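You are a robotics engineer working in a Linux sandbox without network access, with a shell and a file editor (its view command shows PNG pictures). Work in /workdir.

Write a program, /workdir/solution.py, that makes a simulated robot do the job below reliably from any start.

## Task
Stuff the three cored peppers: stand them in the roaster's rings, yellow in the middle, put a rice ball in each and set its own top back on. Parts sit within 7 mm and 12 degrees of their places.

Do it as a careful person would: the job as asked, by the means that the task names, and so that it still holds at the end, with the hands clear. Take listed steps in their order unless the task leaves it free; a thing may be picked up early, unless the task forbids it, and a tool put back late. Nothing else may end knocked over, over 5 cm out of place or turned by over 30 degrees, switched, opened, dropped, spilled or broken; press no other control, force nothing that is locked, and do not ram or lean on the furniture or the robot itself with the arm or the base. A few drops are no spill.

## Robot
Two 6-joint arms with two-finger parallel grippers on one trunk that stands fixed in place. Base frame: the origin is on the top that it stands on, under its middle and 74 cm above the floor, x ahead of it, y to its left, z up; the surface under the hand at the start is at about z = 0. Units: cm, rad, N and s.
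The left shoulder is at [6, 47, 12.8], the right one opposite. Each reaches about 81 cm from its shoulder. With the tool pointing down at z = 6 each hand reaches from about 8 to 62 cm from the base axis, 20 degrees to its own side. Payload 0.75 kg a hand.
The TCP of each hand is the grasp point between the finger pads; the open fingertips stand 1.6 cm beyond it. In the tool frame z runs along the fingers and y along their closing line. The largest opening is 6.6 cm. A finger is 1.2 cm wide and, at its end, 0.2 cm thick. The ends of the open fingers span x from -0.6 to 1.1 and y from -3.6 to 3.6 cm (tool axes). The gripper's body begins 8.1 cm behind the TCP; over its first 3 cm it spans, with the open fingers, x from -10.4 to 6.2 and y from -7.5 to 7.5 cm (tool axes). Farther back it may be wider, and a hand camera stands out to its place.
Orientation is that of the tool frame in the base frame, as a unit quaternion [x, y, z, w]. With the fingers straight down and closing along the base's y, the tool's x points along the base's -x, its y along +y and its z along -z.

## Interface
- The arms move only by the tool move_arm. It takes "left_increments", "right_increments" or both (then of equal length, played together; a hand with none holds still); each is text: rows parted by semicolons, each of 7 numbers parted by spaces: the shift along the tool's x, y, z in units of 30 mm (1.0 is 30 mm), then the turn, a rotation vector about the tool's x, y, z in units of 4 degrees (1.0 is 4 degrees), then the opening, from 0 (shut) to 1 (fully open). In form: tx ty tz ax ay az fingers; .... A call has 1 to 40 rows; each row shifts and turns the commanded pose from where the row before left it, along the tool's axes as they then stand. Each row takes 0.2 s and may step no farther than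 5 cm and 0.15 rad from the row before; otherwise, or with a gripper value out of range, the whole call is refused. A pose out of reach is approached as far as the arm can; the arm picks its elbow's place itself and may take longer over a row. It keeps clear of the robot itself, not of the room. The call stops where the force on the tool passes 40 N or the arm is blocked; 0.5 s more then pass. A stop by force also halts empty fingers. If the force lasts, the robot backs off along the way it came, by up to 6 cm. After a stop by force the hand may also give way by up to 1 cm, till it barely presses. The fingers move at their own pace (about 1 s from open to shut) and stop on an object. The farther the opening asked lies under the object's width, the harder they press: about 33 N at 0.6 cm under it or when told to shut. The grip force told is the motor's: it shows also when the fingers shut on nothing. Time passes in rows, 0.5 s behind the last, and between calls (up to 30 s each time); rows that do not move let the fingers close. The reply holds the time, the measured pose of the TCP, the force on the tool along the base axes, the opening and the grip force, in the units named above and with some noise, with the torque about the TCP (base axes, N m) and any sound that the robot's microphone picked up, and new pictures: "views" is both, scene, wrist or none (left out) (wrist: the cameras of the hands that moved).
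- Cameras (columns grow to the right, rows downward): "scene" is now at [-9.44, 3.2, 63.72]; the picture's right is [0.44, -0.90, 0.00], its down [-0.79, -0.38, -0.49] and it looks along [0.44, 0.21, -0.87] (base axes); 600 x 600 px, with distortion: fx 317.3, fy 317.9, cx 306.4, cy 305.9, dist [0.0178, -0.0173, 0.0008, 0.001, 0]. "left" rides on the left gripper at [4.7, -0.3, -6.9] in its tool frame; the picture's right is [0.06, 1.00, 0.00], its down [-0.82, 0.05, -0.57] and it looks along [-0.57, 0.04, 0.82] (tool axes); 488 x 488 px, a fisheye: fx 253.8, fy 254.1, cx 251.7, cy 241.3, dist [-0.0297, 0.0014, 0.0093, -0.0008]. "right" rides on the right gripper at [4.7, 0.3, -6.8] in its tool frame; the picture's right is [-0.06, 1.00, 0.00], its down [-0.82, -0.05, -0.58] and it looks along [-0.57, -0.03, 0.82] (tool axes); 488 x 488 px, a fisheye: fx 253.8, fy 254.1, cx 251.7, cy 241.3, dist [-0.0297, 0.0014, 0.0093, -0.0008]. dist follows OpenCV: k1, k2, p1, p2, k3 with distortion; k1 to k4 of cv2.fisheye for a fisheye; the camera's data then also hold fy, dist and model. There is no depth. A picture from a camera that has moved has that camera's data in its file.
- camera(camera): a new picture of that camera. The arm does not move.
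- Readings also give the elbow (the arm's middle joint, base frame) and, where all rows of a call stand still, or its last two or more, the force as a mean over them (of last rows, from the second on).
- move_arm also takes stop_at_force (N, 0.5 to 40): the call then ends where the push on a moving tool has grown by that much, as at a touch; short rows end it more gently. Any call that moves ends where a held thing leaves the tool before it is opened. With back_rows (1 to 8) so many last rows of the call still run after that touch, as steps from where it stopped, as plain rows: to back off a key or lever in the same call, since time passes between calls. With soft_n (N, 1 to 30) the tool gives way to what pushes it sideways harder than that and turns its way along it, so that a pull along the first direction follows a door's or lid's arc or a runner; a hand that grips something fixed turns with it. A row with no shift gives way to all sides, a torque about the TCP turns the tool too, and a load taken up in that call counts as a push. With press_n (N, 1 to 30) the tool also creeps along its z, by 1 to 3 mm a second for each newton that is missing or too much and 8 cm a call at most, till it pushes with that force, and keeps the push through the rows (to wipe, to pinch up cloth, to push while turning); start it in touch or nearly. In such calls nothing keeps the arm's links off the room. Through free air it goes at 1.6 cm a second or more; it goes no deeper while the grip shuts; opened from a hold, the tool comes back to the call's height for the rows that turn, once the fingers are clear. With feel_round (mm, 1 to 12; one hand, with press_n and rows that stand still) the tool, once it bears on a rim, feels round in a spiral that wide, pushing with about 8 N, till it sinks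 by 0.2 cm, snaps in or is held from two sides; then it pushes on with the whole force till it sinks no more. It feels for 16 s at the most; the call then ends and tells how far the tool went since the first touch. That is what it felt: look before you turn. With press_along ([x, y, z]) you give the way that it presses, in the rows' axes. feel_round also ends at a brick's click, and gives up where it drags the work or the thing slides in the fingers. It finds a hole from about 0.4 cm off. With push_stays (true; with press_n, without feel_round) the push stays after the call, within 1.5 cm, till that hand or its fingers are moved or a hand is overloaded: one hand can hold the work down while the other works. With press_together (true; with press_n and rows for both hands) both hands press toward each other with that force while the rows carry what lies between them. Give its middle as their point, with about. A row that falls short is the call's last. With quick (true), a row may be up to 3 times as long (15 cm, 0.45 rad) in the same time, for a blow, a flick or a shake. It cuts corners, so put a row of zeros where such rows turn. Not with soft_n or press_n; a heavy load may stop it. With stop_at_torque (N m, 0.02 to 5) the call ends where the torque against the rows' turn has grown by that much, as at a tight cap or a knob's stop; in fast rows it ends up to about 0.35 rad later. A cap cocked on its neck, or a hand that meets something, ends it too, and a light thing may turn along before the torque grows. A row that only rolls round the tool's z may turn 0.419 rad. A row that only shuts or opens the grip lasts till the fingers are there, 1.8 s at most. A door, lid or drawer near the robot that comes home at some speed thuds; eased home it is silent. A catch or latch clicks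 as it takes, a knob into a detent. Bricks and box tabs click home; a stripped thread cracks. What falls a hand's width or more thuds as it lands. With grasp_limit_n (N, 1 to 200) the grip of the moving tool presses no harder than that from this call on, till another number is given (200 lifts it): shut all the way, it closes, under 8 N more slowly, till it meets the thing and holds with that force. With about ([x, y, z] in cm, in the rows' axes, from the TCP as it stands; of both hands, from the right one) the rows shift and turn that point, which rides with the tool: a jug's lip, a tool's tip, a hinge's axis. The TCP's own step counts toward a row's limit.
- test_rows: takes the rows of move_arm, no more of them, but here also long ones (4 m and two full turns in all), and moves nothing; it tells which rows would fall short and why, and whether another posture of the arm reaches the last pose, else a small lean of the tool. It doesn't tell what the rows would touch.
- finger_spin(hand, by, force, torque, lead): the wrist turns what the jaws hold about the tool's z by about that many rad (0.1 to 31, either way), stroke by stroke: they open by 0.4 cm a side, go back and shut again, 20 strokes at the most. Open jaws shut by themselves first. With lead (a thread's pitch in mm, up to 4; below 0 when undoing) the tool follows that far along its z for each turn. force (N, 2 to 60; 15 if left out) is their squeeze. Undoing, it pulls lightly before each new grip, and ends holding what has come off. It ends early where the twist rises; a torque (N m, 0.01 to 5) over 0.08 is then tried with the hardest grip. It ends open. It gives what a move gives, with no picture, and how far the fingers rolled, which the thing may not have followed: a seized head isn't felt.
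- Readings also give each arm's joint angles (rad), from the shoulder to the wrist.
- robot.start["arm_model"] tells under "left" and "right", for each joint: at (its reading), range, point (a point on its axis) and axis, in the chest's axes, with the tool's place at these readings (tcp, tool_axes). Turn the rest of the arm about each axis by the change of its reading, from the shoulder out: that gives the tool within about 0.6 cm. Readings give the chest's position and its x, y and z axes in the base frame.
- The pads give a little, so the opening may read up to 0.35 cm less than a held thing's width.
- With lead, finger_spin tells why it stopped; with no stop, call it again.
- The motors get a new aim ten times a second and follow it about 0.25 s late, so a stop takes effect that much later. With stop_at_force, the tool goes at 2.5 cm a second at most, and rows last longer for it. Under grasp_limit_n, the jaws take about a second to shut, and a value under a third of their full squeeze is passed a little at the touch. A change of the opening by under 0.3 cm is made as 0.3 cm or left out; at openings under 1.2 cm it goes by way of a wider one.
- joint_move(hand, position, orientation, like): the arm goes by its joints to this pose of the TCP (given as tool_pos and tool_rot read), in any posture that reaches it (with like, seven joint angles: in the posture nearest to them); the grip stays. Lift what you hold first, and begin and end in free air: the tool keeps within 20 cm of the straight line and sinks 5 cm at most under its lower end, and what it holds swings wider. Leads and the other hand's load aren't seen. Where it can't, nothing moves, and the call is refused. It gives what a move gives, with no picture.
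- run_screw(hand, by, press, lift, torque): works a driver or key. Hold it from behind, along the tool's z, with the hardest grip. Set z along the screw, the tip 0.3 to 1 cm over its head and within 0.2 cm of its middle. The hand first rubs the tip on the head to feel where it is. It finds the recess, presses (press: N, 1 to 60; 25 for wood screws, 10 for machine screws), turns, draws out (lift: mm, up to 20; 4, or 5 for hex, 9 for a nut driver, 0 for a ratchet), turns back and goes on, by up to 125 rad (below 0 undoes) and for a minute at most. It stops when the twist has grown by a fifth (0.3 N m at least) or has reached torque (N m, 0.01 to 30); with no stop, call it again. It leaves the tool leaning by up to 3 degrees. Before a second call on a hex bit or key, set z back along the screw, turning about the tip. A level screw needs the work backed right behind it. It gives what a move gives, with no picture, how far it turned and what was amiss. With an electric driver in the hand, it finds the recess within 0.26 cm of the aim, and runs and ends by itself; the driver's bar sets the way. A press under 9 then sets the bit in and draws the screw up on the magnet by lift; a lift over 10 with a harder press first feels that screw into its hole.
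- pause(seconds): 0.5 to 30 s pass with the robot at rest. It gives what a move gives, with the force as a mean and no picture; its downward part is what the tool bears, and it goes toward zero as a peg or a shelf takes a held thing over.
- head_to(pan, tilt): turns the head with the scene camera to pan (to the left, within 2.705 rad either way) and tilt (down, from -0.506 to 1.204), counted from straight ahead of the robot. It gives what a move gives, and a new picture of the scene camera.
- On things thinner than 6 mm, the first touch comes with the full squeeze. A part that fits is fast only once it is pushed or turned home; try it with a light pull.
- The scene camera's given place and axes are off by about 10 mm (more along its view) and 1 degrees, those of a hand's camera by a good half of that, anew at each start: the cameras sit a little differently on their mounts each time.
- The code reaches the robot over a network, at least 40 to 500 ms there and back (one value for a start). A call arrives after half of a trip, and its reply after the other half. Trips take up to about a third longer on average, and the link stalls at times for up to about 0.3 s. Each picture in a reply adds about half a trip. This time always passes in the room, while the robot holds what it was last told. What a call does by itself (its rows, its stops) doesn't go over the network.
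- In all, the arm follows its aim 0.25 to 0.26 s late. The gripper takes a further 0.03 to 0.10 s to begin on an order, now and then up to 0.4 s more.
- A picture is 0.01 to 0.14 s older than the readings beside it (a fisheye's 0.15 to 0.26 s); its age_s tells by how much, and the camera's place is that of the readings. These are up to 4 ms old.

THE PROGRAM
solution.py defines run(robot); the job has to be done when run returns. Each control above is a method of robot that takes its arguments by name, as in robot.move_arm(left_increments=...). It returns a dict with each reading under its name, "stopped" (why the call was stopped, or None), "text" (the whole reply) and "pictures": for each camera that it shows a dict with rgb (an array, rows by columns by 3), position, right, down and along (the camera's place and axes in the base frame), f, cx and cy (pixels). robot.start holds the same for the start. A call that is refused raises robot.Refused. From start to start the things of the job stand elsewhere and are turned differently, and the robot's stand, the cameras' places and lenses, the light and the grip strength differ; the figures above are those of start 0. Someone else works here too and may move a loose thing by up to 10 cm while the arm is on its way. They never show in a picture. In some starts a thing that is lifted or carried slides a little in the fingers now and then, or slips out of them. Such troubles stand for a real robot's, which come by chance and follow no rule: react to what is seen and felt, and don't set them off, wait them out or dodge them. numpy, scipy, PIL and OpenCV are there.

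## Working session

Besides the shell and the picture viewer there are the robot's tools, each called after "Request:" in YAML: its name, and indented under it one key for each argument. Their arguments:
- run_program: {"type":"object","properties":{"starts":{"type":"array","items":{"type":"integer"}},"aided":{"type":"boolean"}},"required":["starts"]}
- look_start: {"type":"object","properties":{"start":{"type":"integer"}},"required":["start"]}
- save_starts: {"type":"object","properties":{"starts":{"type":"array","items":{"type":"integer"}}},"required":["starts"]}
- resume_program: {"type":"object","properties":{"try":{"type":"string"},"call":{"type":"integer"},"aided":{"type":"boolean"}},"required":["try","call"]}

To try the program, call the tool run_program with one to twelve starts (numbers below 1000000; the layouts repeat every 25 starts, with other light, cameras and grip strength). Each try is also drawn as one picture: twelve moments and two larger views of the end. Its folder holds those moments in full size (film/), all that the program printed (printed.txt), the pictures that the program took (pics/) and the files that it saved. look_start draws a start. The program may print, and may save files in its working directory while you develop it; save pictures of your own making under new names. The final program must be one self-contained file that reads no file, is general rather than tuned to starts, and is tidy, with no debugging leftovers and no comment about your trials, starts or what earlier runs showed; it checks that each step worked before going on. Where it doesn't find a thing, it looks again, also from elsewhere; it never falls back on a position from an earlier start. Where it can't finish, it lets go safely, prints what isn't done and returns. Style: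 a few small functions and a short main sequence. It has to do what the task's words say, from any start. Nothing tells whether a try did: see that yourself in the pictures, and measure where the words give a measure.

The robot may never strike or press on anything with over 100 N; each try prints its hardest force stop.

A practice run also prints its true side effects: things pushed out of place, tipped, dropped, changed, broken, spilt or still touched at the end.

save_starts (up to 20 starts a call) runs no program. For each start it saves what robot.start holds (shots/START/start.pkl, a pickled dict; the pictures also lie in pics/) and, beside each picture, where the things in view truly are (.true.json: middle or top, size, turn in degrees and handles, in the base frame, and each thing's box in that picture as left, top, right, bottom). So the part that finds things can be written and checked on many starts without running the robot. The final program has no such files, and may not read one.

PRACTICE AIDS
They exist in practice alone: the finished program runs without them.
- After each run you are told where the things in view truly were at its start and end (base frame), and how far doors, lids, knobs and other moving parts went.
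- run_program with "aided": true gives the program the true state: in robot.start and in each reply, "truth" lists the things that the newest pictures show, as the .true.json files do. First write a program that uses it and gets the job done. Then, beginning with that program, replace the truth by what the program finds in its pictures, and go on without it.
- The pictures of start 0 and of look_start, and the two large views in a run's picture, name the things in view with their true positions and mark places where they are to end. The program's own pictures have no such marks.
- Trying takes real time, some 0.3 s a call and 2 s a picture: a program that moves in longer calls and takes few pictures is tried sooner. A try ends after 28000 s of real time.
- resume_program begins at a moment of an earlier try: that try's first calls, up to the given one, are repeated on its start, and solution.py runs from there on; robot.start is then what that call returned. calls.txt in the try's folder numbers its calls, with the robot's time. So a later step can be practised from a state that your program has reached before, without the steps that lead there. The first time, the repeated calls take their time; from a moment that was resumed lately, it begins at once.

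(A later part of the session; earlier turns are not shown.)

View /workdir/dev/t.png

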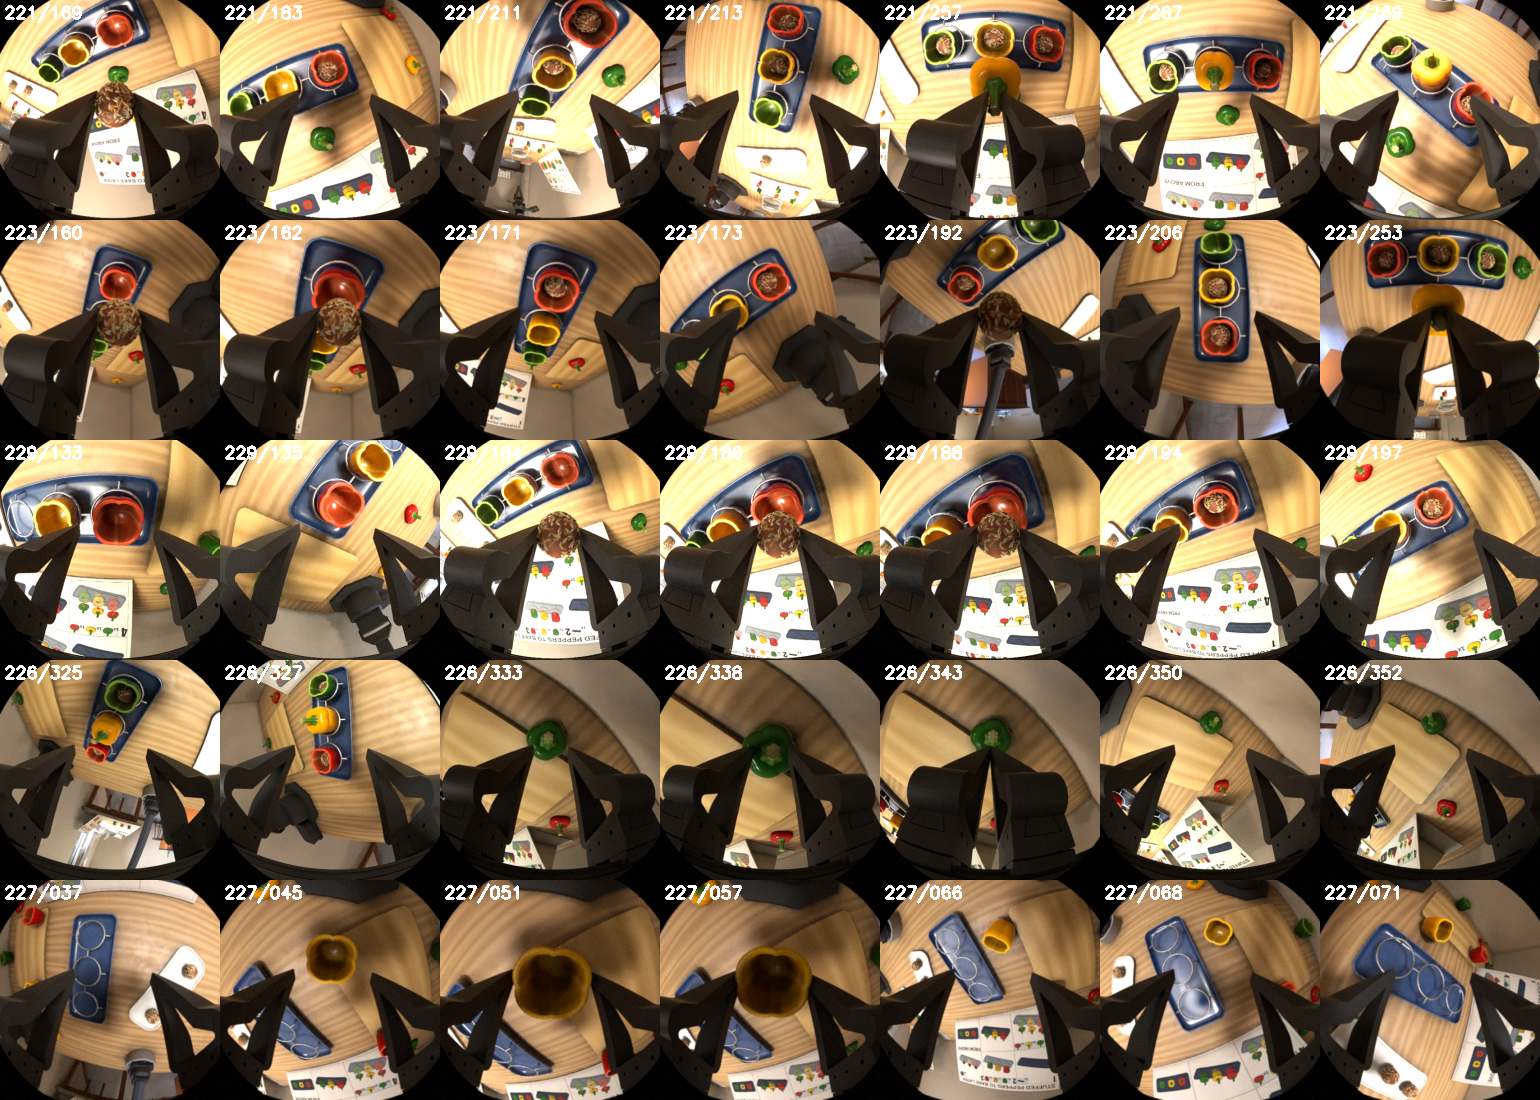

